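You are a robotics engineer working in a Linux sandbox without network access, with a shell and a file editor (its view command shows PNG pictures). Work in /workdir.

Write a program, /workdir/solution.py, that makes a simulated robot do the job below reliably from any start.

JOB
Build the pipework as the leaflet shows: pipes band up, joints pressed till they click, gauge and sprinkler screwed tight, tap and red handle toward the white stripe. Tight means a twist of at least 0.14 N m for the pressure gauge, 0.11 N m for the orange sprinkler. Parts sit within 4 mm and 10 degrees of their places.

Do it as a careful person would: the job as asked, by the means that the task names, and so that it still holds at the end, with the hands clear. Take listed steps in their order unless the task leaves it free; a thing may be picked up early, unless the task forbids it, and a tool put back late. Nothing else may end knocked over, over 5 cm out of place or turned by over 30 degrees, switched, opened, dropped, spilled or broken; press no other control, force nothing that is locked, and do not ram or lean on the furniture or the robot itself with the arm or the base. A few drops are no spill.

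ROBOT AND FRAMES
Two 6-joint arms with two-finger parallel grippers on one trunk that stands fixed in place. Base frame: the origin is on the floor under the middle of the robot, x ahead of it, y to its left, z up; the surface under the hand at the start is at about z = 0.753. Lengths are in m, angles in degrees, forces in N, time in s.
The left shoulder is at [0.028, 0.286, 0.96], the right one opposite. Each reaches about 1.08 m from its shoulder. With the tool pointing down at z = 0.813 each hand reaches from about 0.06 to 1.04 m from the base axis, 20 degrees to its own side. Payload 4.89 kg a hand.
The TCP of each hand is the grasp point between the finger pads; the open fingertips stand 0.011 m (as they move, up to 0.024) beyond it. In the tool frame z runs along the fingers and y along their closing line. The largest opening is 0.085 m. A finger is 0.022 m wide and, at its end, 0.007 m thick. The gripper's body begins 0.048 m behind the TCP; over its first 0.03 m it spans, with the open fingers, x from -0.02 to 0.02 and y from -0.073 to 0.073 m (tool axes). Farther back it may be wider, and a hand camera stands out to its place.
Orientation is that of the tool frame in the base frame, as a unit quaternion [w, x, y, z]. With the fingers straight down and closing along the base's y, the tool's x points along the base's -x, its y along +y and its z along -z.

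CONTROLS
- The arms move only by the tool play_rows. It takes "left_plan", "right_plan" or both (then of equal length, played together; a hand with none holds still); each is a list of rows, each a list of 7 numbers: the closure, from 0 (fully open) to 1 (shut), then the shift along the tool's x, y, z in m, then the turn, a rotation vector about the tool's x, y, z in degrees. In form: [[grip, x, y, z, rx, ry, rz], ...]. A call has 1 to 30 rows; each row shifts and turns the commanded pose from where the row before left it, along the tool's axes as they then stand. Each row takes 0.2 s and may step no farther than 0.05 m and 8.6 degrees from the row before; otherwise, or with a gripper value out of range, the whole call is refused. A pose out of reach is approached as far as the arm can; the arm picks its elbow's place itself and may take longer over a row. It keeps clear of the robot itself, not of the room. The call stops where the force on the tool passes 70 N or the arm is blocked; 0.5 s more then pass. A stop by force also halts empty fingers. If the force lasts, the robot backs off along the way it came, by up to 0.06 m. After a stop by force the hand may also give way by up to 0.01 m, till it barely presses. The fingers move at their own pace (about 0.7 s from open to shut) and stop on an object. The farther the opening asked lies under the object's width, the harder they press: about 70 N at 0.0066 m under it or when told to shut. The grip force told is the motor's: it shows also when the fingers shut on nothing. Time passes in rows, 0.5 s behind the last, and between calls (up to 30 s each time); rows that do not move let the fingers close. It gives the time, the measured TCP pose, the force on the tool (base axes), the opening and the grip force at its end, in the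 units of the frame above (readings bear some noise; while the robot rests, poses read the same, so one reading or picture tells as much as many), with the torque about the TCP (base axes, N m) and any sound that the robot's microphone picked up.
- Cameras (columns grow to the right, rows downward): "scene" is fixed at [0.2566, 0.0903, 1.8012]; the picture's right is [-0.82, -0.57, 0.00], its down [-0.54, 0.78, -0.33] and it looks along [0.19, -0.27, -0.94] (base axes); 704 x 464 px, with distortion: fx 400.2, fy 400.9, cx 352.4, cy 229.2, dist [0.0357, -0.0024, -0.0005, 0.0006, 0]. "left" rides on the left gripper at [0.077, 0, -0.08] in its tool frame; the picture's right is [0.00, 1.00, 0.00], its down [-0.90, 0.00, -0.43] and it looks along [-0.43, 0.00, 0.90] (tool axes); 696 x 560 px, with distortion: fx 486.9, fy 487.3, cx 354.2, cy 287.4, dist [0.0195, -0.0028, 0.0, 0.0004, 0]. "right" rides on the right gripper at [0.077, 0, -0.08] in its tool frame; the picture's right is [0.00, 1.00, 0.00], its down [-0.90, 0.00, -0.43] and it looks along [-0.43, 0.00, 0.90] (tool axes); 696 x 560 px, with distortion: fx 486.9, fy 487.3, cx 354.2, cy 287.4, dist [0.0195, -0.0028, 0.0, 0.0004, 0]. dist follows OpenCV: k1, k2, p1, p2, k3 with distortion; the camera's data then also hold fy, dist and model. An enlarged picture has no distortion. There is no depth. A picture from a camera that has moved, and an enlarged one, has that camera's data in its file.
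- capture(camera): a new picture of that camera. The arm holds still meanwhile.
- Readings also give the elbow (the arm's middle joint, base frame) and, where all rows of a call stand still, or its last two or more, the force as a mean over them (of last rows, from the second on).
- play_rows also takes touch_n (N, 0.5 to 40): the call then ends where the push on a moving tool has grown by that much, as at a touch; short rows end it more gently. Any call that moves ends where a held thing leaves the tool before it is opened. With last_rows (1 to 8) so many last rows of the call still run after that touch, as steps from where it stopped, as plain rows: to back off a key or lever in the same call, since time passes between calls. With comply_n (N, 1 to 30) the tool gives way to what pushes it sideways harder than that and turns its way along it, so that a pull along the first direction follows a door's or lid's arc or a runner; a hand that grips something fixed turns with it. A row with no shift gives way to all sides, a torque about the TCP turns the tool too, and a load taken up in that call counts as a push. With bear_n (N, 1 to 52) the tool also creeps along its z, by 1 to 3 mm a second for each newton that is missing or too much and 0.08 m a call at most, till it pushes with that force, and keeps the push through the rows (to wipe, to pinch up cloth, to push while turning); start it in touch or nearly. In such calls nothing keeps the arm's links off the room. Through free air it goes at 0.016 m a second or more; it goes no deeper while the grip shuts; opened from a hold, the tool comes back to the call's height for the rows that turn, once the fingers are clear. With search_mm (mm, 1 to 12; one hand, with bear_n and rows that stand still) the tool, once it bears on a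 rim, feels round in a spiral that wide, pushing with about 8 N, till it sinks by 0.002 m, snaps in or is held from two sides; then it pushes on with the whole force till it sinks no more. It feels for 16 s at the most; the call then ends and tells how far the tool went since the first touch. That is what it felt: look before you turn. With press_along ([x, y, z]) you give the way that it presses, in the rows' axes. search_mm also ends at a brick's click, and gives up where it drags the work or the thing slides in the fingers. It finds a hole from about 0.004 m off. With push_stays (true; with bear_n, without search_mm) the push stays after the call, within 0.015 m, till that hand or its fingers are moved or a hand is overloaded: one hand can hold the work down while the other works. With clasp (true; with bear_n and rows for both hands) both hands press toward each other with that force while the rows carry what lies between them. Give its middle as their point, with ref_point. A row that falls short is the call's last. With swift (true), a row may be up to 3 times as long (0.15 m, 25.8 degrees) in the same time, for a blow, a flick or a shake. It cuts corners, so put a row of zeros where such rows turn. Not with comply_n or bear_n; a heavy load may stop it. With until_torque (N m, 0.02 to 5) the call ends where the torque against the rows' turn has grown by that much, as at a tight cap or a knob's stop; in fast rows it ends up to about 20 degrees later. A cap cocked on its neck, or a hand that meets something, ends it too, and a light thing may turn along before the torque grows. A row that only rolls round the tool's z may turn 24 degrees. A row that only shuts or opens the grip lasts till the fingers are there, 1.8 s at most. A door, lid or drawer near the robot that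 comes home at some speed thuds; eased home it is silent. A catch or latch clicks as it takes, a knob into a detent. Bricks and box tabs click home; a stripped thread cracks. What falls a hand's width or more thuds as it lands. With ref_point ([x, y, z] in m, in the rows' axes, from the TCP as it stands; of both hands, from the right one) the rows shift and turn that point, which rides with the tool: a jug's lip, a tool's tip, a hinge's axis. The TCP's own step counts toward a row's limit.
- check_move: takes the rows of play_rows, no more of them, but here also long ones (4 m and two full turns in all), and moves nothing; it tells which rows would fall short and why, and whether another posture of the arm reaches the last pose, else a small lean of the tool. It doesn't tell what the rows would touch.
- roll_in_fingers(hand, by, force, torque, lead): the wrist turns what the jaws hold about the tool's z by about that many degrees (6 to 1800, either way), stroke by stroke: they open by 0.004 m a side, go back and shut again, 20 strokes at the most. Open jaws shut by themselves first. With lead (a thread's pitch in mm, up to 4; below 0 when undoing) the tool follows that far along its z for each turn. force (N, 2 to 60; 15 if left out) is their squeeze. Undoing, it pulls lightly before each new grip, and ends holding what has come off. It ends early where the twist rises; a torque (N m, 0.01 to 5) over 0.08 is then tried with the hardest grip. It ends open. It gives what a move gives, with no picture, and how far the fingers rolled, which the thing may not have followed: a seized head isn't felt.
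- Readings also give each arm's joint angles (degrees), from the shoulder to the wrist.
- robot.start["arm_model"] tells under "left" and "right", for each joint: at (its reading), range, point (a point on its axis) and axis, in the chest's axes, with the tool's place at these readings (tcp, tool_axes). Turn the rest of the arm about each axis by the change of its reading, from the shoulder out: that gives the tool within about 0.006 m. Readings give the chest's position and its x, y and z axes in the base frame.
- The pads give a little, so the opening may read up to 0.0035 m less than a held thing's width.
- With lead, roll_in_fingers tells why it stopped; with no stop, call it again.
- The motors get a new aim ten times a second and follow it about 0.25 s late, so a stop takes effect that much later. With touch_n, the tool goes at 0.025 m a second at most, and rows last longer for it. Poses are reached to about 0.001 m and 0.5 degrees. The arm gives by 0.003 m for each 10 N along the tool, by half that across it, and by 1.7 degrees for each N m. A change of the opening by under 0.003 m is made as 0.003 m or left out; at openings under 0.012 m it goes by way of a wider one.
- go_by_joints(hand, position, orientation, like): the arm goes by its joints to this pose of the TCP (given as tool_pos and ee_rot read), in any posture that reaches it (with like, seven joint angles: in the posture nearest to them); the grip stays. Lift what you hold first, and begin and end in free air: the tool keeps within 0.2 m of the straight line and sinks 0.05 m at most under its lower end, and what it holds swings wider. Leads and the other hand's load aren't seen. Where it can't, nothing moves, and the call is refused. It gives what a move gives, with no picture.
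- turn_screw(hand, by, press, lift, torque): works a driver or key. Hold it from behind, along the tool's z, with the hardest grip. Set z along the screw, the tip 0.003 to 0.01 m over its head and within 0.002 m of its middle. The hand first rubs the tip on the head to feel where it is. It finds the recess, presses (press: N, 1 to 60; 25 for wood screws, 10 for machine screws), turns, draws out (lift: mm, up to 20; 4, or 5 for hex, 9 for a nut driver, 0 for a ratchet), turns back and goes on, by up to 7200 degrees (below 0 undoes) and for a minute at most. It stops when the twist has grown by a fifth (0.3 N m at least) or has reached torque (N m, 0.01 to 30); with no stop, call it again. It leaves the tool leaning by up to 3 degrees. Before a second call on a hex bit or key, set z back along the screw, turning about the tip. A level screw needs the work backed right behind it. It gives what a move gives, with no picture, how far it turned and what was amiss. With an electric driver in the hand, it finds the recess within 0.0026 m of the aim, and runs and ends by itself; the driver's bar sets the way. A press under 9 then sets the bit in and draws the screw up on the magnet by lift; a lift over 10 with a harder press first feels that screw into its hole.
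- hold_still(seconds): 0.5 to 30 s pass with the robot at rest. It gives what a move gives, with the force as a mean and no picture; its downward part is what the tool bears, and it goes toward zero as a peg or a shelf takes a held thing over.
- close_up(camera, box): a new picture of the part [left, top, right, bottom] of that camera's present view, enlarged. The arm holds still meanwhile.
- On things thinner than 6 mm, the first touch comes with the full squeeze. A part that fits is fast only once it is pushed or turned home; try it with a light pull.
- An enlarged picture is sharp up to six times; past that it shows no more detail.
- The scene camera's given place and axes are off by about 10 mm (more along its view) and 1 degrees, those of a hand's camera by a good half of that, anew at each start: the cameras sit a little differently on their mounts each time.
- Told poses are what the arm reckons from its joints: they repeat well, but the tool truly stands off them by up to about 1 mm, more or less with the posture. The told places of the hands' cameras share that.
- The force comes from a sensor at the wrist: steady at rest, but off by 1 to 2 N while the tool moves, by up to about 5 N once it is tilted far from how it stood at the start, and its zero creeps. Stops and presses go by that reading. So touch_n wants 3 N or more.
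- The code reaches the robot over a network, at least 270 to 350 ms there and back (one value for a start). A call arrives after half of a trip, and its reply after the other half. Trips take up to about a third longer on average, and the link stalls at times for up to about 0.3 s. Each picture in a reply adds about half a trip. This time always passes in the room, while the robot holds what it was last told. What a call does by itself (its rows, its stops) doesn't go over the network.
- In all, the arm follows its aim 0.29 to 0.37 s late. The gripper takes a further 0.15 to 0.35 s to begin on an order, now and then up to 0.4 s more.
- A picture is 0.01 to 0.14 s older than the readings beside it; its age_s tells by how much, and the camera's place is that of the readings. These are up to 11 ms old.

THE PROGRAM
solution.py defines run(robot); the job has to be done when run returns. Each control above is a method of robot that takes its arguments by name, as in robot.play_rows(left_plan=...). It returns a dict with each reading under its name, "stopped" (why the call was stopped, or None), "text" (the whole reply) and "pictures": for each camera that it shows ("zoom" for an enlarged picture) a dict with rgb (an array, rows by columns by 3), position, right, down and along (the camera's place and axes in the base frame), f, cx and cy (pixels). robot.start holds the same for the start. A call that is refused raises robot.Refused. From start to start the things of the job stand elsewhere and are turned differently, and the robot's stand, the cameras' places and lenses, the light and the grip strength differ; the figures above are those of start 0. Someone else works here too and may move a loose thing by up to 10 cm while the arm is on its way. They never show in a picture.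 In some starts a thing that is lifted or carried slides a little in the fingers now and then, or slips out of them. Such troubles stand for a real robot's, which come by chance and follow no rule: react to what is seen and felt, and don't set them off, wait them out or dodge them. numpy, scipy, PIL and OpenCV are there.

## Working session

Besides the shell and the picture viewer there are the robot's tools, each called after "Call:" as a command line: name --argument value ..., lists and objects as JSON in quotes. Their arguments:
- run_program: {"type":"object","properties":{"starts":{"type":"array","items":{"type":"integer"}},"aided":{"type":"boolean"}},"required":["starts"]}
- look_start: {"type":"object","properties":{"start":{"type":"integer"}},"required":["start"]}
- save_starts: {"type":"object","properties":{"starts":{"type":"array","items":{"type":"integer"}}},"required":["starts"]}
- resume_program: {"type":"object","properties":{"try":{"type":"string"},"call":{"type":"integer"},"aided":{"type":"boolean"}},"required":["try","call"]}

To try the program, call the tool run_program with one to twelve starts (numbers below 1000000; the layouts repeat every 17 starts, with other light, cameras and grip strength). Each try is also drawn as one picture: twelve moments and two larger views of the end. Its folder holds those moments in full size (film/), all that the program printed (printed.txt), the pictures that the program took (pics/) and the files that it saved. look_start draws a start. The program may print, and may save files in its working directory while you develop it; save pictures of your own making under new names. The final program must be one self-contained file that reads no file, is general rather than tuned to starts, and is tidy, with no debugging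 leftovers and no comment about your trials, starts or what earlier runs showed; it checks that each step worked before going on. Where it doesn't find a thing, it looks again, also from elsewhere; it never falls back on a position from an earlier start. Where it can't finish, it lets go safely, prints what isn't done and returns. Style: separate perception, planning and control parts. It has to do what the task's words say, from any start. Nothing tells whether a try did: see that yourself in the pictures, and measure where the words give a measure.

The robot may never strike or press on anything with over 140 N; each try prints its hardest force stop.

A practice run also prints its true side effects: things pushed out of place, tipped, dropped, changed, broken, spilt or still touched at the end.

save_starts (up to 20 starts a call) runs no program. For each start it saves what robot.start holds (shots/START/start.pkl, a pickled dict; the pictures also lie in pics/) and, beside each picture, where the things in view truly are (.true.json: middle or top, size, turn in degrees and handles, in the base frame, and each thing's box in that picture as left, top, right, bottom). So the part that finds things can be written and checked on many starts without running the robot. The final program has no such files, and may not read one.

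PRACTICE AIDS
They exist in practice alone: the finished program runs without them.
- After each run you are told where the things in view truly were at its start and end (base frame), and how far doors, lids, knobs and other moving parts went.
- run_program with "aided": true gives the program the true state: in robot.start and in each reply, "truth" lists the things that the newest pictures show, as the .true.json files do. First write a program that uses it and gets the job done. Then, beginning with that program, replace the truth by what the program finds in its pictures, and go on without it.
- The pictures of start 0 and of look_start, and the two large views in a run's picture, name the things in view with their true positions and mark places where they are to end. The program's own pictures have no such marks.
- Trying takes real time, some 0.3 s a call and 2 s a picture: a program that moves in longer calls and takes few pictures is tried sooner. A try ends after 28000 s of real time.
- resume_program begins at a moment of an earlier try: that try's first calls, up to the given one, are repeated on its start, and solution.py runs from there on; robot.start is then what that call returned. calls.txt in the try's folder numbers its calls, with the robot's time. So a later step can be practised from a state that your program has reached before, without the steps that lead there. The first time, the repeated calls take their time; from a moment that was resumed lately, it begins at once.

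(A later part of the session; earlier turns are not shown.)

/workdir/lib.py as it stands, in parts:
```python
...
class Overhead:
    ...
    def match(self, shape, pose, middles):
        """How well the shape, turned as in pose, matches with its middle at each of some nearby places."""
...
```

Call:
run_program --starts '[170,171,174,175,176,177,178,179,180,182,183,186]' --aided true

```text
start 170: the program ran to its end; ended at 409 s after 134 calls; force stops 0; side effects: none; picture: runs/020_start170/film.png
truly, at the start (base frame, m): pipe header middle [0.599, -0.173, 0.784], turned -141.0 degrees; red-banded pipe middle [0.549, 0.084, 0.804], turned -84.0 degrees; white stop valve middle [0.646, -0.379, 0.797], turned -91.0 degrees; yellow-banded pipe middle [0.535, 0.223, 0.794], turned -84.0 degrees; elbow tap middle [0.613, -0.513, 0.817], turned -92.0 degrees; blue-banded pipe middle [0.648, 0.094, 0.799], turned -84.0 degrees; threaded socket middle [0.45, -0.38, 0.775], turned 96.0 degrees; pressure gauge middle [0.576, -0.377, 0.784], turned -91.0 degrees; green-banded pipe middle [0.634, 0.233, 0.819], turned -84.0 degrees; white reducer middle [0.43, -0.424, 0.767], turned 89.0 degrees; thin riser pipe middle [0.641, 0.164, 0.801], turned -84.0 degrees; orange sprinkler middle [0.506, -0.54, 0.782], turned 158.0 degrees; black-banded pipe middle [0.542, 0.153, 0.811], turned -84.0 degrees; pipe end cap middle [0.501, -0.375, 0.777], turned -91.0 degrees; fittings board middle [0.579, -0.447, 0.778], turned -91.0 degrees; pipe board middle [0.592, 0.159, 0.766], turned -84.0 degrees
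truly, at the end (base frame, m): pipe header middle [0.599, -0.173, 0.784], turned -141.0 degrees; red-banded pipe middle [0.686, -0.103, 0.838], turned -96.0 degrees; white stop valve middle [0.646, -0.379, 0.797], turned -91.0 degrees; yellow-banded pipe middle [0.535, 0.223, 0.794], turned -84.0 degrees; elbow tap middle [0.613, -0.513, 0.817], turned -92.0 degrees; blue-banded pipe middle [0.648, 0.094, 0.799], turned -84.0 degrees; threaded socket middle [0.45, -0.38, 0.775], turned 96.0 degrees; pressure gauge middle [0.576, -0.377, 0.784], turned -91.0 degrees; green-banded pipe middle [0.634, 0.233, 0.819], turned -84.0 degrees; white reducer middle [0.43, -0.424, 0.767], turned 89.0 degrees; thin riser pipe middle [0.641, 0.164, 0.801], turned -84.0 degrees; orange sprinkler middle [0.506, -0.54, 0.782], turned 158.0 degrees; black-banded pipe middle [0.542, 0.153, 0.811], turned -84.0 degrees; pipe end cap middle [0.501, -0.375, 0.777], turned -91.0 degrees
Trying afresh: the red pipe is not to be seen on the header.
Stopping: the red pipe is nowhere to be seen.
Not built in: red pipe, blue pipe, green pipe, black pipe, valve, socket, reducer, cap, gauge, yellow pipe, riser, sprinkler, tap.

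start 171: the program ran to its end; ended at 1000 s after 379 calls; force stops 0; side effects: none; picture: runs/020_start171/film.png
truly, at the start (base frame, m): pipe header middle [0.665, 0.102, 0.778], turned -87.0 degrees; red-banded pipe middle [0.491, 0.332, 0.798], turned -91.0 degrees; white stop valve middle [0.792, -0.094, 0.791], turned -75.0 degrees; yellow-banded pipe middle [0.493, 0.472, 0.788], turned -91.0 degrees; elbow tap middle [0.798, -0.232, 0.811], turned -75.0 degrees; blue-banded pipe middle [0.591, 0.33, 0.793], turned -91.0 degrees; threaded socket middle [0.763, -0.185, 0.773], turned 180.0 degrees; pressure gauge middle [0.724, -0.112, 0.778], turned -75.0 degrees; green-banded pipe middle [0.593, 0.47, 0.813], turned -91.0 degrees; white reducer middle [0.716, -0.277, 0.771], turned 25.0 degrees; thin riser pipe middle [0.592, 0.4, 0.795], turned -91.0 degrees; orange sprinkler middle [0.597, -0.283, 0.761], turned -78.0 degrees; black-banded pipe middle [0.492, 0.402, 0.805], turned -91.0 degrees; pipe end cap middle [0.652, -0.131, 0.771], turned -75.0 degrees; pipe board middle [0.542, 0.401, 0.76], turned -91.0 degrees; fittings board middle [0.747, -0.179, 0.772], turned -75.0 degrees
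truly, at the end (base frame, m): pipe header middle [0.665, 0.102, 0.778], turned -87.0 degrees; red-banded pipe middle [0.659, 0.214, 0.832], turned -103.0 degrees; white stop valve middle [0.649, 0.214, 0.885], turned -87.0 degrees; yellow-banded pipe middle [0.658, 0.214, 0.928], turned -117.0 degrees; elbow tap middle [0.609, 0.211, 0.973], turned -87.0 degrees; blue-banded pipe middle [0.663, 0.139, 0.827], turned -103.0 degrees; threaded socket middle [0.663, 0.139, 0.863], turned -177.0 degrees; pressure gauge middle [0.663, 0.139, 0.889], turned 78.0 degrees; green-banded pipe middle [0.666, 0.064, 0.847], turned -132.0 degrees; white reducer middle [0.666, 0.064, 0.906], turned -179.0 degrees; thin riser pipe middle [0.666, 0.064, 0.947], turned -124.0 degrees; orange sprinkler middle [0.666, 0.064, 0.992], turned 41.0 degrees; black-banded pipe middle [0.67, -0.011, 0.839], turned -132.0 degrees; pipe end cap middle [0.67, -0.011, 0.882], turned -72.0 degrees
The pipework is built.

start 174: the program ran to its end; ended at 898 s after 340 calls; force stops 0; side effects: none; picture: runs/020_start174/film.png
truly, at the start (base frame, m): pipe header middle [0.621, -0.085, 0.786], turned 50.0 degrees; red-banded pipe middle [0.57, 0.151, 0.805], turned -90.0 degrees; white stop valve middle [0.707, -0.322, 0.798], turned -95.0 degrees; yellow-banded pipe middle [0.57, 0.291, 0.795], turned -90.0 degrees; elbow tap middle [0.667, -0.454, 0.819], turned -95.0 degrees; blue-banded pipe middle [0.67, 0.151, 0.8], turned -90.0 degrees; threaded socket middle [0.54, -0.47, 0.781], turned -151.0 degrees; pressure gauge middle [0.637, -0.316, 0.786], turned -95.0 degrees; green-banded pipe middle [0.67, 0.291, 0.82], turned -90.0 degrees; white reducer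 middle [0.463, -0.408, 0.768], turned -163.0 degrees; thin riser pipe middle [0.67, 0.221, 0.803], turned -90.0 degrees; orange sprinkler middle [0.503, -0.33, 0.772], turned -108.0 degrees; black-banded pipe middle [0.57, 0.221, 0.813], turned -90.0 degrees; pipe end cap middle [0.563, -0.31, 0.778], turned -95.0 degrees; fittings board middle [0.637, -0.386, 0.779], turned -95.0 degrees; pipe board middle [0.62, 0.221, 0.768], turned -90.0 degrees
truly, at the end (base frame, m): pipe header middle [0.621, -0.085, 0.786], turned 50.0 degrees; red-banded pipe middle [0.549, -0.171, 0.839], turned -114.0 degrees; white stop valve middle [0.557, -0.177, 0.893], turned 50.0 degrees; yellow-banded pipe middle [0.549, -0.171, 0.936], turned -130.0 degrees; elbow tap middle [0.587, -0.202, 0.982], turned 50.0 degrees; blue-banded pipe middle [0.597, -0.113, 0.834], turned -115.0 degrees; threaded socket middle [0.597, -0.113, 0.871], turned 6.0 degrees; pressure gauge middle [0.597, -0.113, 0.897], turned -70.0 degrees; green-banded pipe middle [0.645, -0.056, 0.854], turned -115.0 degrees; white reducer middle [0.645, -0.056, 0.914], turned -177.0 degrees; thin riser pipe middle [0.645, -0.056, 0.955], turned -115.0 degrees; orange sprinkler middle [0.645, -0.056, 1.0], turned -88.0 degrees; black-banded pipe middle [0.693, 0.002, 0.847], turned -100.0 degrees; pipe end cap middle [0.693, 0.002, 0.89], turned -69.0 degrees
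The pipework is built.

start 175: the program ran to its end; ended at 999 s after 394 calls; force stops 0; side effects: none; picture: runs/020_start175/film.png
truly, at the start (base frame, m): pipe header middle [0.598, 0.061, 0.79], turned 95.0 degrees; red-banded pipe middle [0.618, 0.3, 0.809], turned -71.0 degrees; white stop valve middle [0.759, -0.157, 0.802], turned -89.0 degrees; yellow-banded pipe middle [0.573, 0.432, 0.799], turned -71.0 degrees; elbow tap middle [0.732, -0.293, 0.823], turned -89.0 degrees; blue-banded pipe middle [0.713, 0.332, 0.804], turned -71.0 degrees; threaded socket middle [0.779, -0.235, 0.784], turned 79.0 degrees; pressure gauge middle [0.689, -0.159, 0.789], turned -89.0 degrees; green-banded pipe middle [0.668, 0.464, 0.824], turned -71.0 degrees; white reducer middle [0.588, -0.225, 0.783], turned -176.0 degrees; thin riser pipe middle [0.691, 0.398, 0.807], turned -71.0 degrees; orange sprinkler middle [0.635, -0.268, 0.787], turned -76.0 degrees; black-banded pipe middle [0.596, 0.366, 0.817], turned -71.0 degrees; pipe end cap middle [0.614, -0.16, 0.782], turned -89.0 degrees; pipe board middle [0.643, 0.382, 0.772], turned -71.0 degrees; fittings board middle [0.695, -0.228, 0.783], turned -89.0 degrees
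truly, at the end (base frame, m): pipe header middle [0.598, 0.061, 0.79], turned 95.0 degrees; red-banded pipe middle [0.608, -0.051, 0.843], turned -100.0 degrees; white stop valve middle [0.618, -0.05, 0.896], turned 96.0 degrees; yellow-banded pipe middle [0.608, -0.051, 0.939], turned -114.0 degrees; elbow tap middle [0.656, -0.047, 0.986], turned 95.0 degrees; blue-banded pipe middle [0.601, 0.024, 0.838], turned -100.0 degrees; threaded socket middle [0.601, 0.024, 0.874], turned 36.0 degrees; pressure gauge middle [0.601, 0.024, 0.901], turned -51.0 degrees; green-banded pipe middle [0.594, 0.098, 0.858], turned -100.0 degrees; white reducer middle [0.594, 0.098, 0.917], turned 65.0 degrees; thin riser pipe middle [0.594, 0.098, 0.959], turned -100.0 degrees; orange sprinkler middle [0.594, 0.098, 1.003], turned -56.0 degrees; black-banded pipe middle [0.588, 0.173, 0.851], turned -85.0 degrees; pipe end cap middle [0.588, 0.173, 0.893], turned -70.0 degrees
Trying afresh: the socket is not where it was.
The pipework is built.

start 176: the program ran to its end; ended at 389 s after 131 calls; force stops 0; side effects: none; picture: runs/020_start176/film.png
truly, at the start (base frame, m): pipe header middle [0.699, -0.097, 0.786], turned -33.0 degrees; red-banded pipe middle [0.609, 0.164, 0.805], turned -83.0 degrees; white stop valve middle [0.767, -0.317, 0.798], turned -87.0 degrees; yellow-banded pipe middle [0.593, 0.303, 0.795], turned -83.0 degrees; elbow tap middle [0.744, -0.454, 0.819], turned -87.0 degrees; blue-banded pipe middle [0.708, 0.176, 0.8], turned -83.0 degrees; threaded socket middle [0.78, -0.387, 0.784], turned -87.0 degrees; pressure gauge middle [0.697, -0.321, 0.786], turned -87.0 degrees; green-banded pipe middle [0.693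, 0.315, 0.82], turned -83.0 degrees; white reducer middle [0.645, -0.496, 0.779], turned 127.0 degrees; thin riser pipe middle [0.7, 0.245, 0.803], turned -83.0 degrees; orange sprinkler middle [0.569, -0.433, 0.772], turned -171.0 degrees; black-banded pipe middle [0.601, 0.234, 0.813], turned -83.0 degrees; pipe end cap middle [0.622, -0.324, 0.778], turned -87.0 degrees; pipe board middle [0.651, 0.24, 0.768], turned -83.0 degrees; fittings board middle [0.705, -0.39, 0.779], turned -87.0 degrees
truly, at the end (base frame, m): pipe header middle [0.699, -0.097, 0.786], turned -34.0 degrees; red-banded pipe middle [0.606, -0.034, 0.84], turned -94.0 degrees; white stop valve middle [0.767, -0.317, 0.798], turned -87.0 degrees; yellow-banded pipe middle [0.593, 0.303, 0.795], turned -83.0 degrees; elbow tap middle [0.744, -0.454, 0.819], turned -87.0 degrees; blue-banded pipe middle [0.708, 0.176, 0.8], turned -83.0 degrees; threaded socket middle [0.78, -0.387, 0.784], turned -87.0 degrees; pressure gauge middle [0.697, -0.321, 0.786], turned -87.0 degrees; green-banded pipe middle [0.693, 0.315, 0.82], turned -83.0 degrees; white reducer middle [0.645, -0.496, 0.779], turned 127.0 degrees; thin riser pipe middle [0.7, 0.245, 0.803], turned -83.0 degrees; orange sprinkler middle [0.569, -0.433, 0.772], turned -171.0 degrees; black-banded pipe middle [0.601, 0.234, 0.813], turned -83.0 degrees; pipe end cap middle [0.622, -0.324, 0.778], turned -87.0 degrees
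Trying afresh: the red pipe is not to be seen on the header.
Stopping: the red pipe is nowhere to be seen.
Not built in: red pipe, blue pipe, green pipe, black pipe, valve, socket, reducer, cap, gauge, yellow pipe, riser, sprinkler, tap.

start 177: the program ran to its end; ended at 942 s after 348 calls; force stops 0; side effects: none; picture: runs/020_start177/film.png
truly, at the start (base frame, m): pipe header middle [0.667, -0.063, 0.778], turned 142.0 degrees; red-banded pipe middle [0.591, 0.186, 0.798], turned -75.0 degrees; white stop valve middle [0.782, -0.251, 0.791], turned -83.0 degrees; yellow-banded pipe middle [0.554, 0.321, 0.788], turned -75.0 degrees; elbow tap middle [0.769, -0.388, 0.812], turned -83.0 degrees; blue-banded pipe middle [0.688, 0.213, 0.793], turned -75.0 degrees; threaded socket middle [0.8, -0.319, 0.777], turned -83.0 degrees; pressure gauge middle [0.712, -0.259, 0.778], turned -83.0 degrees; green-banded pipe middle [0.651, 0.348, 0.813], turned -75.0 degrees; white reducer middle [0.593, -0.4, 0.76], turned 6.0 degrees; thin riser pipe middle [0.669, 0.28, 0.795], turned -75.0 degrees; orange sprinkler middle [0.582, -0.304, 0.769], turned 22.0 degrees; black-banded pipe middle [0.573, 0.254, 0.805], turned -75.0 degrees; pipe end cap middle [0.638, -0.268, 0.771], turned -83.0 degrees; fittings board middle [0.726, -0.328, 0.772], turned -83.0 degrees; pipe board middle [0.621, 0.267, 0.76], turned -75.0 degrees
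truly, at the end (base frame, m): pipe header middle [0.667, -0.063, 0.778], turned 142.0 degrees; red-banded pipe middle [0.756, -0.132, 0.832], turned -98.0 degrees; white stop valve middle [0.762, -0.124, 0.885], turned 142.0 degrees; yellow-banded pipe middle [0.756, -0.132, 0.928], turned 6.0 degrees; elbow tap middle [0.786, -0.093, 0.974], turned 142.0 degrees; blue-banded pipe middle [0.697, -0.086, 0.827], turned -98.0 degrees; threaded socket middle [0.697, -0.086, 0.863], turned -46.0 degrees; pressure gauge middle [0.697, -0.086, 0.89], turned -157.0 degrees; green-banded pipe middle [0.637, -0.041, 0.847], turned -113.0 degrees; white reducer middle [0.637, -0.041, 0.906], turned 172.0 degrees; thin riser pipe middle [0.637, -0.041, 0.948], turned -98.0 degrees; orange sprinkler middle [0.637, -0.041, 0.992], turned 45.0 degrees; black-banded pipe middle [0.578, 0.005, 0.839], turned -97.0 degrees; pipe end cap middle [0.578, 0.005, 0.882], turned -52.0 degrees
The pipework is built.

start 178: the program ran to its end; ended at 328 s after 123 calls; force stops 0; side effects: none; picture: runs/020_start178/film.png
truly, at the start (base frame, m): pipe header middle [0.678, -0.198, 0.774], turned -46.0 degrees; red-banded pipe middle [0.62, 0.065, 0.793], turned -119.0 degrees; white stop valve middle [0.722, -0.429, 0.786], turned -104.0 degrees; yellow-banded pipe middle [0.687, 0.188, 0.783], turned -119.0 degrees; elbow tap middle [0.66, -0.552, 0.807], turned -104.0 degrees; blue-banded pipe middle [0.708, 0.018, 0.788], turned -119.0 degrees; threaded socket middle [0.721, -0.487, 0.769], turned 97.0 degrees; pressure gauge middle [0.653, -0.411, 0.774], turned -104.0 degrees; green-banded pipe middle [0.775, 0.141, 0.808], turned -119.0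 degrees; white reducer middle [0.658, -0.489, 0.767], turned -123.0 degrees; thin riser pipe middle [0.741, 0.079, 0.791], turned -119.0 degrees; orange sprinkler middle [0.557, -0.496, 0.771], turned -125.0 degrees; black-banded pipe middle [0.653, 0.127, 0.801], turned -119.0 degrees; pipe end cap middle [0.581, -0.393, 0.766], turned -104.0 degrees; fittings board middle [0.641, -0.481, 0.767], turned -104.0 degrees; pipe board middle [0.697, 0.103, 0.756], turned -119.0 degrees
truly, at the end (base frame, m): pipe header middle [0.678, -0.198, 0.774], turned -46.0 degrees; red-banded pipe middle [0.6, -0.116, 0.828], turned -137.0 degrees; white stop valve middle [0.722, -0.429, 0.786], turned -104.0 degrees; yellow-banded pipe middle [0.687, 0.188, 0.783], turned -119.0 degrees; elbow tap middle [0.66, -0.552, 0.807], turned -104.0 degrees; blue-banded pipe middle [0.708, 0.018, 0.788], turned -119.0 degrees; threaded socket middle [0.721, -0.487, 0.769], turned 97.0 degrees; pressure gauge middle [0.653, -0.411, 0.774], turned -104.0 degrees; green-banded pipe middle [0.775, 0.141, 0.808], turned -119.0 degrees; white reducer middle [0.658, -0.489, 0.767], turned -123.0 degrees; thin riser pipe middle [0.741, 0.079, 0.791], turned -119.0 degrees; orange sprinkler middle [0.557, -0.496, 0.771], turned -125.0 degrees; black-banded pipe middle [0.653, 0.127, 0.801], turned -119.0 degrees; pipe end cap middle [0.581, -0.393, 0.766], turned -104.0 degrees
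Trying afresh: the red pipe is not to be seen on the header.
Stopping: the red pipe is nowhere to be seen.
Not built in: red pipe, blue pipe, green pipe, black pipe, valve, socket, reducer, cap, gauge, yellow pipe, riser, sprinkler, tap.

start 179: the program ran to its end; ended at 358 s after 135 calls; force stops 0; side effects: none; picture: runs/020_start179/film.png
truly, at the start (base frame, m): pipe header middle [0.571, 0.139, 0.778], turned -61.0 degrees; red-banded pipe middle [0.452, 0.392, 0.798], turned -75.0 degrees; white stop valve middle [0.701, -0.063, 0.791], turned -78.0 degrees; yellow-banded pipe middle [0.416, 0.527, 0.788], turned -75.0 degrees; elbow tap middle [0.702, -0.201, 0.811], turned -78.0 degrees; blue-banded pipe middle [0.549, 0.417, 0.793], turned -75.0 degrees; threaded socket middle [0.708, -0.128, 0.773], turned -29.0 degrees; pressure gauge middle [0.633, -0.078, 0.778], turned -78.0 degrees; green-banded pipe middle [0.513, 0.553, 0.813], turned -75.0 degrees; white reducer middle [0.597, -0.16, 0.771], turned 45.0 degrees; thin riser pipe middle [0.531, 0.485, 0.795], turned -75.0 degrees; orange sprinkler middle [0.555, -0.246, 0.776], turned 101.0 degrees; black-banded pipe middle [0.434, 0.459, 0.805], turned -75.0 degrees; pipe end cap middle [0.559, -0.094, 0.771], turned -78.0 degrees; pipe board middle [0.483, 0.472, 0.76], turned -75.0 degrees; fittings board middle [0.653, -0.145, 0.771], turned -78.0 degrees
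truly, at the end (base frame, m): pipe header middle [0.571, 0.139, 0.778], turned -61.0 degrees; red-banded pipe middle [0.517, 0.237, 0.832], turned -91.0 degrees; white stop valve middle [0.701, -0.063, 0.791], turned -78.0 degrees; yellow-banded pipe middle [0.416, 0.527, 0.788], turned -75.0 degrees; elbow tap middle [0.702, -0.201, 0.811], turned -78.0 degrees; blue-banded pipe middle [0.553, 0.171, 0.827], turned -106.0 degrees; threaded socket middle [0.708, -0.128, 0.773], turned -29.0 degrees; pressure gauge middle [0.633, -0.078, 0.778], turned -78.0 degrees; green-banded pipe middle [0.513, 0.553, 0.813], turned -75.0 degrees; white reducer middle [0.597, -0.16, 0.771], turned 45.0 degrees; thin riser pipe middle [0.531, 0.485, 0.795], turned -75.0 degrees; orange sprinkler middle [0.555, -0.246, 0.776], turned 101.0 degrees; black-banded pipe middle [0.434, 0.459, 0.805], turned -75.0 degrees; pipe end cap middle [0.559, -0.094, 0.771], turned -78.0 degrees
Trying afresh: the blue pipe is not to be seen on the header.
Stopping: the blue pipe is nowhere to be seen.
Not built in: blue pipe, green pipe, black pipe, valve, socket, reducer, cap, gauge, yellow pipe, riser, sprinkler, tap.

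start 180: the program ran to its end; ended at 1050 s after 391 calls; force stops 0; side effects: none; picture: runs/020_start180/film.png
truly, at the start (base frame, m): pipe header middle [0.583, 0.145, 0.776], turned 176.0 degrees; red-banded pipe middle [0.432, 0.321, 0.795], turned -78.0 degrees; white stop valve middle [0.664, -0.066, 0.788], turned -78.0 degrees; yellow-banded pipe middle [0.403, 0.458, 0.785], turned -78.0 degrees; elbow tap middle [0.663, -0.204, 0.809], turned -78.0 degrees; blue-banded pipe middle [0.53, 0.342, 0.79], turned -78.0 degrees; threaded socket middle [0.676, -0.12, 0.77], turned -173.0 degrees; pressure gauge middle [0.596, -0.08, 0.775], turned -78.0 degrees; green-banded pipe middle [0.501, 0.479, 0.81], turned -78.0 degrees; white reducer middle [0.62, -0.274, 0.764], turned -3.0 degrees; thin riser pipe middle [0.516, 0.41, 0.793], turned -78.0 degrees; orange sprinkler middle [0.452, -0.216, 0.759], turned 89.0 degrees; black-banded pipe middle [0.418, 0.39, 0.803], turned -78.0 degrees; pipe end cap middle [0.522, -0.095, 0.768], turned -78.0 degrees; pipe board middle [0.467, 0.4, 0.758], turned -78.0 degrees; fittings board middle [0.615, -0.148, 0.769], turned -78.0 degrees
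truly, at the end (base frame, m): pipe header middle [0.584, 0.143, 0.776], turned 175.0 degrees; red-banded pipe middle [0.696, 0.134, 0.829], turned -95.0 degrees; white stop valve middle [0.697, 0.144, 0.882], turned 176.0 degrees; yellow-banded pipe middle [0.696, 0.134, 0.925], turned -123.0 degrees; elbow tap middle [0.7, 0.182, 0.972], turned 175.0 degrees; blue-banded pipe middle [0.622, 0.14, 0.824], turned -94.0 degrees; threaded socket middle [0.622, 0.14, 0.86], turned 85.0 degrees; pressure gauge middle [0.622, 0.14, 0.887], turned -65.0 degrees; green-banded pipe middle [0.547, 0.147, 0.844], turned -125.0 degrees; white reducer middle [0.547, 0.147, 0.903], turned 92.0 degrees; thin riser pipe middle [0.547, 0.147, 0.945], turned -110.0 degrees; orange sprinkler middle [0.547, 0.147, 0.99], turned -161.0 degrees; black-banded pipe middle [0.472, 0.153, 0.837], turned -109.0 degrees; pipe end cap middle [0.472, 0.153, 0.879], turned -50.0 degrees
Trying afresh: the socket is not to be seen on the blue pipe.
The pipework is built.

start 182: the program ran to its end; ended at 949 s after 384 calls; force stops 0; side effects: none; picture: runs/020_start182/film.png
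truly, at the start (base frame, m): pipe header middle [0.629, 0.03, 0.783], turned 14.0 degrees; red-banded pipe middle [0.49, 0.2, 0.803], turned -75.0 degrees; white stop valve middle [0.723, -0.174, 0.796], turned -80.0 degrees; yellow-banded pipe middle [0.453, 0.335, 0.793], turned -75.0 degrees; elbow tap middle [0.716, -0.312, 0.817], turned -81.0 degrees; blue-banded pipe middle [0.587, 0.227, 0.798], turned -75.0 degrees; threaded socket middle [0.737, -0.257, 0.778], turned -61.0 degrees; pressure gauge middle [0.653, -0.185, 0.783], turned -80.0 degrees; green-banded pipe middle [0.55, 0.362, 0.818], turned -75.0 degrees; white reducer middle [0.591, -0.335, 0.776], turned 170.0 degrees; thin riser pipe middle [0.568, 0.294, 0.8], turned -75.0 degrees; orange sprinkler middle [0.534, -0.264, 0.77], turned 119.0 degrees; black-banded pipe middle [0.472, 0.268, 0.81], turned -75.0 degrees; pipe end cap middle [0.579, -0.198, 0.776], turned -80.0 degrees; pipe board middle [0.52, 0.281, 0.765], turned -75.0 degrees; fittings board middle [0.67, -0.254, 0.777], turned -80.0 degrees
truly, at the end (base frame, m): pipe header middle [0.631, 0.03, 0.783], turned 14.0 degrees; red-banded pipe middle [0.522, 0.003, 0.837], turned -91.0 degrees; white stop valve middle [0.524, -0.007, 0.89], turned 14.0 degrees; yellow-banded pipe middle [0.522, 0.003, 0.933], turned -107.0 degrees; elbow tap middle [0.534, -0.045, 0.979], turned 14.0 degrees; blue-banded pipe middle [0.594, 0.021, 0.832], turned -91.0 degrees; threaded socket middle [0.594, 0.021, 0.868], turned -9.0 degrees; pressure gauge middle [0.594, 0.021, 0.895], turned -61.0 degrees; green-banded pipe middle [0.667, 0.039, 0.852], turned -106.0 degrees; white reducer middle [0.667, 0.039, 0.911], turned 74.0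 degrees; thin riser pipe middle [0.667, 0.039, 0.953], turned -91.0 degrees; orange sprinkler middle [0.667, 0.039, 0.997], turned 150.0 degrees; black-banded pipe middle [0.74, 0.057, 0.844], turned -91.0 degrees; pipe end cap middle [0.74, 0.057, 0.887], turned -61.0 degrees
Trying afresh: the socket is not to be seen on the blue pipe.
The pipework is built.

start 183: the program ran to its end; ended at 1073 s after 228 calls; force stops 0; side effects: none; picture: runs/020_start183/film.png
truly, at the start (base frame, m): pipe header middle [0.648, 0.175, 0.786], turned -6.0 degrees; red-banded pipe middle [0.556, 0.335, 0.805], turned -84.0 degrees; white stop valve middle [0.762, -0.044, 0.798], turned -80.0 degrees; yellow-banded pipe middle [0.54, 0.474, 0.795], turned -84.0 degrees; elbow tap middle [0.756, -0.182, 0.819], turned -80.0 degrees; blue-banded pipe middle [0.655, 0.346, 0.8], turned -84.0 degrees; threaded socket middle [0.621, -0.114, 0.781], turned -87.0 degrees; pressure gauge middle [0.693, -0.056, 0.786], turned -80.0 degrees; green-banded pipe middle [0.64, 0.485, 0.82], turned -84.0 degrees; white reducer middle [0.63, -0.198, 0.779], turned -50.0 degrees; thin riser pipe middle [0.647, 0.416, 0.803], turned -84.0 degrees; orange sprinkler middle [0.697, -0.13, 0.783], turned 156.0 degrees; black-banded pipe middle [0.548, 0.405, 0.813], turned -84.0 degrees; pipe end cap middle [0.619, -0.068, 0.778], turned -80.0 degrees; pipe board middle [0.598, 0.41, 0.768], turned -84.0 degrees; fittings board middle [0.71, -0.124, 0.779], turned -80.0 degrees
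truly, at the end (base frame, m): pipe header middle [0.648, 0.175, 0.786], turned -6.0 degrees; red-banded pipe middle [0.536, 0.187, 0.84], turned -96.0 degrees; white stop valve middle [0.762, -0.044, 0.798], turned -80.0 degrees; yellow-banded pipe middle [0.54, 0.474, 0.795], turned -84.0 degrees; elbow tap middle [0.756, -0.182, 0.819], turned -80.0 degrees; blue-banded pipe middle [0.611, 0.179, 0.835], turned -96.0 degrees; threaded socket middle [0.621, -0.114, 0.781], turned -87.0 degrees; pressure gauge middle [0.693, -0.056, 0.786], turned -80.0 degrees; green-banded pipe middle [0.747, 0.262, 0.765], turned 96.0 degrees; white reducer middle [0.63, -0.198, 0.779], turned -50.0 degrees; thin riser pipe middle [0.647, 0.416, 0.803], turned -84.0 degrees; orange sprinkler middle [0.697, -0.13, 0.783], turned 156.0 degrees; black-banded pipe middle [0.76, 0.163, 0.847], turned -101.0 degrees; pipe end cap middle [0.619, -0.068, 0.778], turned -80.0 degrees
Trying afresh: the green pipe slipped out of the fingers.
Stopping: the green pipe could not be built in.
Not built in: green pipe, valve, socket, reducer, cap, gauge, yellow pipe, riser, sprinkler, tap.

start 186: the program ran to its end; ended at 1000 s after 401 calls; force stops 0; side effects: none; picture: runs/020_start186/film.png
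truly, at the start (base frame, m): pipe header middle [0.646, 0.101, 0.78], turned -138.0 degrees; red-banded pipe middle [0.506, 0.333, 0.8], turned -94.0 degrees; white stop valve middle [0.721, -0.161, 0.793], turned -86.0 degrees; yellow-banded pipe middle [0.515, 0.473, 0.79], turned -94.0 degrees; elbow tap middle [0.702, -0.298, 0.813], turned -86.0 degrees; blue-banded pipe middle [0.606, 0.326, 0.795], turned -94.0 degrees; threaded socket middle [0.522, -0.206, 0.764], turned 10.0 degrees; pressure gauge middle [0.651, -0.166, 0.78], turned -86.0 degrees; green-banded pipe middle [0.615, 0.466, 0.815], turned -94.0 degrees; white reducer middle [0.502, -0.313, 0.763], turned 174.0 degrees; thin riser pipe middle [0.611, 0.396, 0.797], turned -94.0 degrees; orange sprinkler middle [0.662, -0.227, 0.778], turned 150.0 degrees; black-banded pipe middle [0.511, 0.403, 0.807], turned -94.0 degrees; pipe end cap middle [0.576, -0.172, 0.773], turned -86.0 degrees; pipe board middle [0.561, 0.4, 0.762], turned -94.0 degrees; fittings board middle [0.661, -0.236, 0.773], turned -86.0 degrees
truly, at the end (base frame, m): pipe header middle [0.646, 0.101, 0.78], turned -138.0 degrees; white stop valve middle [0.722, 0.184, 0.887], turned -139.0 degrees; elbow tap middle [0.696, 0.213, 0.976], turned -138.0 degrees; blue-banded pipe middle [0.673, 0.126, 0.829], turned -108.0 degrees; threaded socket middle [0.673, 0.126, 0.865], turned 68.0 degrees; pressure gauge middle [0.673, 0.126, 0.891], turned -32.0 degrees; green-banded pipe middle [0.618, 0.076, 0.849], turned -138.0 degrees; white reducer middle [0.618, 0.076, 0.908], turned 175.0 degrees; thin riser pipe middle [0.618, 0.076, 0.949], turned -123.0 degrees; orange sprinkler middle [0.618, 0.076, 0.994],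 turned 178.0 degrees; black-banded pipe middle [0.563, 0.025, 0.841], turned -138.0 degrees; pipe end cap middle [0.563, 0.025, 0.884], turned -62.0 degrees
The pipework is built.
```

```bash
cd /workdir; for s in 170 176 178 179 180 182 175; do echo == $s; W=130 ./lg 020_start$s 0 999 q | grep -B3 SETBACK | head -4; done; echo; W=130 ./lg 020_start183 70 135 q | head -50
```

```text
== 170
 47 125 confirm header True 0.58 [599.9 -174.0 784.5] t0 err[0.9 -1.0 0.5] T0
 47 125 sight_base [0 0 0 0 0 0]
 56 142 confirm red pipe False 0.08 [687.0 -103.9 805.2] t0 err[1.0 -0.9 -32.8] T0
 56 142 recover SETBACK the red pipe is not to be seen on the header
== 176
 47 118 confirm header True 0.64 [698.3 -97.7 787.2] t0 err[-0.7 -0.7 1.2] T0
 47 118 sight_base [0 0 0 0 0 0]
 55 133 confirm red pipe False 0.07 [605.5 -35.5 806.6] t0 err[-0.5 -1.5 -33.4] T0
 55 133 recover SETBACK the red pipe is not to be seen on the header
== 178
 47 122 confirm header True 0.63 [677.3 -198.2 775.3] t0 err[-0.7 -0.2 1.3] T0
 47 122 sight_base [0 0 0 0 0 0]
 56 139 confirm red pipe False 0.09 [600.2 -118.5 798.6] t0 err[0.2 -2.5 -29.4] T0
 56 139 recover SETBACK the red pipe is not to be seen on the header
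== 179
 61 146 confirm header True 0.59 [570.5 138.7 779.3] t0 err[-0.5 -0.3 1.3] T0
 61 146 sight_base [0 0 0 0 0 0]
 69 161 confirm blue pipe False 0.12 [553.7 172.5 806.4] t1 err[0.7 1.5 -20.6] T0
 69 161 recover SETBACK the blue pipe is not to be seen on the header
== 180
167 382 confirm header True 0.62 [583.5 145.0 776.5] t0 err[0.5 0 0.5] T0
167 382 sight_base [-0.1 0.1 0 0 0 0]
176 399 confirm socket False 0.15 [621.0 142.0 858.7] t0 err[1.0 0 -1.3] T0
176 399 recover SETBACK the socket is not to be seen on the blue pipe
== 182
191 413 confirm header True 0.54 [630.4 30.7 783.8] t0 err[0.4 0.7 0.8] T0
191 413 sight_base [-0.5 0.3 0 0 0 0]
200 430 confirm socket False 0.07 [594.2 21.4 866.5] t1 err[0.2 0.4 -1.5] T0
200 430 recover SETBACK the socket is not to be seen on the blue pipe
== 175
177 388 in hand socket 0.53 mid[0.1 0.1 0.4] foot[0.2 0.3 0.7] rot[-0.2 1.0 -0.4] [543.4 251.6 797.9] t1 err[0.4 -0.4 -1.1] T1
181 397 pick socket left merit 6.8 slant 0 w 30.3 open 44
186 411 confirm socket False 0.02 [544.4 251.3 776.6] t0 err[12.4 -28.7 -0.4] T0
186 411 recover SETBACK the socket is not where it was

 72 161 confirm blue pipe True 0.69 [611.3 178.2 833.9] t1 err[0.3 -0.8 -1.1] T0
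 72 161 build blue pipe misfit [1.0 0.2 0.5]
 72 161 pick green pipe left merit 7.0 slant 0 w 21.5 open 36
 75 167 confirm green pipe True 0.64 [639.8 484.4 819.9] t0 err[-0.2 -0.6 -0.1] T0
 79 175 put_on green pipe home tcp z 903.2
 80 178 recover SETBACK the green pipe slipped out of the fingers
 81 180 take_stock [685 170 993]
 88 199 confirm header True 0.55 [648.2 174.3 787.1] t0 err[0.2 -0.7 1.1] T0
 88 199 find_in_holders green pipe False 0.04 
 88 199 find_loose green pipe True 0.44 [729.6 302.1 764.6] t90 err[0.6 -0.9 -0.4] T90
 88 199 pick black pipe left merit 7.0 slant 0 w 21.6 open 36
 90 204 confirm black pipe True 0.70 [547.8 404.5 812.4] t0 err[-0.2 -0.5 -0.6] T0
 94 212 put_on black pipe home tcp z 888.5
 96 216 in hand black pipe 0.68 mid[0.1 0 -0.1] foot[0.3 0 -0.1] rot[0.1 0.3 0] [760.1 163.2 886.3] t0 err[0.1 0.2 -0.7] T0
 96 216 confirm header True 0.56 [648.3 174.7 787.1] t0 err[0.3 -0.3 1.1] T0
 96 216 sight_base [0 0 0 0 0 0]
104 230 confirm black pipe True 0.75 [760.2 163.3 846.7] t0 err[0.2 0.3 -0.3] T0
104 230 build black pipe misfit [0.4 0.5 0.2]
104 230 examine green pipe
109 266 confirm green pipe True 0.47 [729.5 302.1 764.4] t90 err[0.5 -0.9 -0.6] T90
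109 266 find_loose green pipe True 0.47 [729.6 302.1 764.4] t90 err[0.6 -0.9 -0.6] T90
109 266 drag green pipe left
114 303 examine green pipe
119 338 confirm green pipe False 0.05 [729.6 302.1 764.4] t90 err[19.6 23.1 -0.6] T90
119 338 find_in_holders green pipe False 0.02 
119 338 find_loose green pipe True 0.49 [711.1 278.4 763.7] t90 err[1.1 -0.6 -1.3] T90
119 338 find_loose green pipe True 0.51 [710.5 277.5 767.3] t90 err[0.5 -1.5 2.3] T90
119 338 drag green pipe left
122 376 examine green pipe
127 416 confirm green pipe True 0.47 [710.8 278.6 764.4] t91 err[0.8 -0.4 -0.6] T90
127 416 find_loose green pipe True 0.47 [710.9 278.6 764.4] t91 err[0.9 -0.4 -0.6] T90
127 416 drag green pipe left
132 453 examine green pipe
```

```bash
cd /workdir && export OMP_NUM_THREADS=1; rm -f v/a.jpg; python3 lk.py 020_start170:56 020_start179:69 020_start182:200 020_start180:176
```

```text
(no output)
```

View /workdir/v/a.jpg

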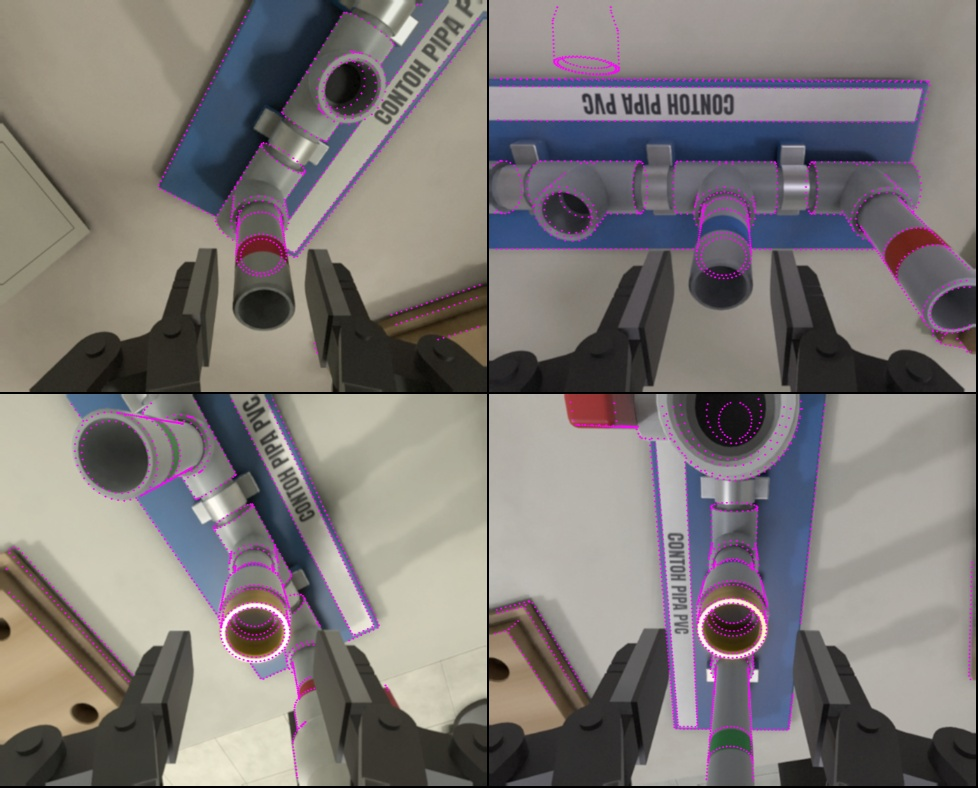

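```bash
cd /workdir && W=150 ./lg 020_start170 45 55 | cut -c1-140; echo; for s in 171 174 175 177 179 180 182 183 186; do echo -n "$s: "; W=300 ./lg 020_start$s 0 999 | awk '/put_on/{h=$NF;n=$4} /bear_n: 52/{gsub(/[][]/," ");for(i=1;i<=NF;i++) if($i=="j6") printf "%s %.1f%s, ",substr(n,1,4),$(i-1)-h,(/snap/?"":"!")}'; echo; done; W=200 ./lg 020_start171 0 999 | grep -A20 "force: 10" | grep -oE "force: 10.*|T \[.*" | awk '{printf "%s ", /force/?"\n"$0:$4}'
```

```text
 45 122 . l 4 [549.8 83.3 865.0] j6 103 w22.1 F [0 0 0] T [0.09 0.01 0] 
 45 122 put_on red pipe home tcp z 870.8
 46 125 . l 10 [686.7 -103.3 910.1] j6 99 w22.1 F [-1 1 0] T [-0.12 -0.05 0] 
 47 125 in hand red pipe 0.56 mid[0 -0.3 0.4] foot[0 -0.2 0.4] rot[-0.1 0 0] [687.0 -103.3 874.9] t0 err[1.0 -0.3 -2.1] T0
 47 125 confirm header True 0.58 [599.9 -174.0 784.5] t0 err[0.9 -1.0 0.5] T0
 47 125 sight_base [0 0 0 0 0 0]
 48 127 . l 3 [686.8 -103.1 893.9] j6 99 w22.1 F [-1 0 0] T [0.02 -0.04 0.02] 
 49 130 . l 8 {touch_n: 10} [686.9 -103.2 872.7] j6 99 w22.1 F [0 -1 5] T [0.14 -0.02 0.01] 
 50 133 . l 10 {bear_n: 52} [686.6 -103.9 840.4] j6 100 w22.1 F [-8 4 40] T [0.20 0.42 -0.02] snap 
 51 135 . l 3 [686.6 -103.9 840.4] j6 100 w22.1 F [1 -2 8] T [0.02 0.09 -0.01] 
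 52 136 . l 3 [686.6 -103.9 840.4] j6 100 w22.1 F [2 -3 2] T [-0.04 0.02 -0.02] 
 53 139 . l 2 [686.6 -104.0 840.4] j6 100 w35.2 F [0 0 1] T [-0.04 -0.05 0.03] 
 54 141 . l 5 [686.2 -102.7 879.2] j6 100 w35.2 F [0 -1 0] T [0.10 -0.10 0] 
 55 142 . l 2 [686.7 -104.1 879.8] j6 100 w35.2 F [0 0 0] T [0 -0.06 0] 

171: red -0.1, blue 0.0, gree 0.1, blac 0.1, valv -0.9, cap -0.6, sock -1.0, redu -1.0, yell 0.1, rise -2.1, tap -0.1, 
174: red 0.0, blue -0.3, gree -0.5, valv -1.4, cap -2.2, sock -1.5, redu -1.2, yell 0.2, rise -2.2, tap -0.8, 
175: red 0.6, blue 0.3, gree 0.7, blac 0.2, valv 0.1, cap 0.6, sock -0.5, redu 0.0, yell -0.4, rise -1.9, tap -0.3, 
177: red 0.4, blue 0.4, gree 0.3, blac 0.4, valv 0.3, sock -0.6, cap 0.4, redu 0.2, yell -0.1, rise -2.0, tap -0.7, 
179: blue -20.0, 
180: red 0.8, blue 0.8, gree 0.7, blac 0.4, valv 2.6, cap -3.6, sock -0.6, sock 28.7!, sock 28.6!, redu -1.2, yell 1.2, rise -1.7, tap -1.0, 
182: red -4.8, blue 0.0, gree 0.1, blac -3.1, valv -0.1, cap -4.3, sock -0.5, sock 30.2!, sock 30.2!, redu -1.3, yell 0.1, rise -1.7, tap 0.5, 
183: red -7.3, blue -8.0, blac -2.6, 
186: red 0.6, blue 0.4, gree 0.2, blac 0.3, valv -2.9, cap 1.9, sock 2.1!, sock 1.3, redu -1.8, yell 0.6, rise -1.7, tap 3.7, 

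force: 10, torque: 0.06, lead: 1.8} [663.0 139.1 908.6] j6 151 w64.2 F [1 -1 -1] T [0.02 0.01 0.02]  
force: 10, torque: 0.06, lead: 1.8} [662.7 139.3 908.8] j6 45 w64.2 F [0 0 -1] T [0 -0.07 0.02] the twist at the wrist rose to the torque asked for  0.02] 0.01] 0.19] 0.20] 0.21] 0.21] 0.26] 0.25] 0.27] 0.24] 1.00] -0.01] 0] 0] 0.01] 0.01] 
force: 10, torque: 0.06, lead: 1.8} [666.4 64.1 1001.8] j6 150 w44.1 F [0 1 0] T [-0.16 0.02 -0.01]  
force: 10, torque: 0.06, lead: 1.8} [666.1 63.5 1002.1] j6 -37 w43.7 F [0 0 0] T [-0.02 0.04 0.01] the twist at the wrist rose to the torque asked for  0] 0] 0.11] 0.12] 0.14] 0.17] 0.20] 0.19] 0.20] 0.20] 0.23] 0.02] 0] 0] 0.01] -0.03] 
```

```bash
cd /workdir && cat > tw <<'E'
#!/bin/bash
# twist sequences
for d in /workdir/runs/$1*; do W=250 /workdir/lg $(basename $d) 0 9999 | awk -v n=${d##*start} '/force: 10/{on=1;printf "\n%s %s",n,(/twist/?"T":"-");next} on&&/confirm|SETBACK/{on=0} on{match($0,/T \[[^]]*\]/);split(substr($0,RSTART+3,RLENGTH-4),a," ");printf " %d",a[3]*100; if(/crack/) printf "CRACK"}' | grep -v -e '-$' | grep .; done
E
chmod +x tw; ./tw 020; W=140 ./lg 020_start186 0 999 | grep -A10 "put_on socket" | tail -7
```

```text
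171 T 2 1 19 20 21 21 26 25 27 24 100 -1 0
171 T 0 0 11 12 14 17 20 19 20 20 23 2 0
174 T 1 1 14 13 17 16 19 22 23 27 27 27 41 1 -2
174 T 1 1 15 17 17 18 20 21 19 78 0 -1
175 T 1 2 14 19 18 19 20 22 23 28 28 3 -2
175 T 3 3 15 15 18 19 20 22 20 22 37 1 0
177 T 0 0 12 14 16 17 19 20 23 25 26 25 28 1 0
177 T 1 1 17 19 19 21 21 20 21 74 2 1
180 T -1 -3 12 14 16 16 19 19 23 25 24 24 43 -3 0
180 T 0 -1 16 18 19 21 21 22 22 2 3
182 T 1 1 12 15 17 21 22 22 27 28 28 28 38 1 4
182 T 2 2 12 13 15 15 17 20 21 21 19 31 3 -1
186 T 0 0 12 12 15 18 19 21 23 25 27 25 23 93 -1 -1
186 T 2 2 11 12 14 14 17 19 19 19 19 20 79 0 0
185 400 sight_base [-0.2 0.2 0 0 0 0]
186 402 . r 3 [673.7 126.2 899.4] j6 34 w30.2 F [0 1 0] T [-0.13 -0.15 0] 
187 404 . r 8 {touch_n: 10} [673.5 126.2 879.3] j6 34 w30.2 F [-1 -2 8] T [-0.07 -0.07 0.01] 
188 407 . r 10 {bear_n: 52} [673.5 126.2 878.9] j6 34 w30.2 F [-8 -7 52] T [-0.22 0.09 0] 
189 410 . r 10 {bear_n: 52} [673.4 126.0 878.1] j6 35 w30.2 F [-11 -9 52] T [-0.45 0.06 -0.02] snap 
190 412 . r 3 [673.1 125.6 878.1] j6 35 w30.2 F [1 2 12] T [-0.15 -0.34 0] 
191 414 . r 3 [673.2 125.7 878.1] j6 34 w30.2 F [1 1 3] T [-0.09 -0.36 0] 
```

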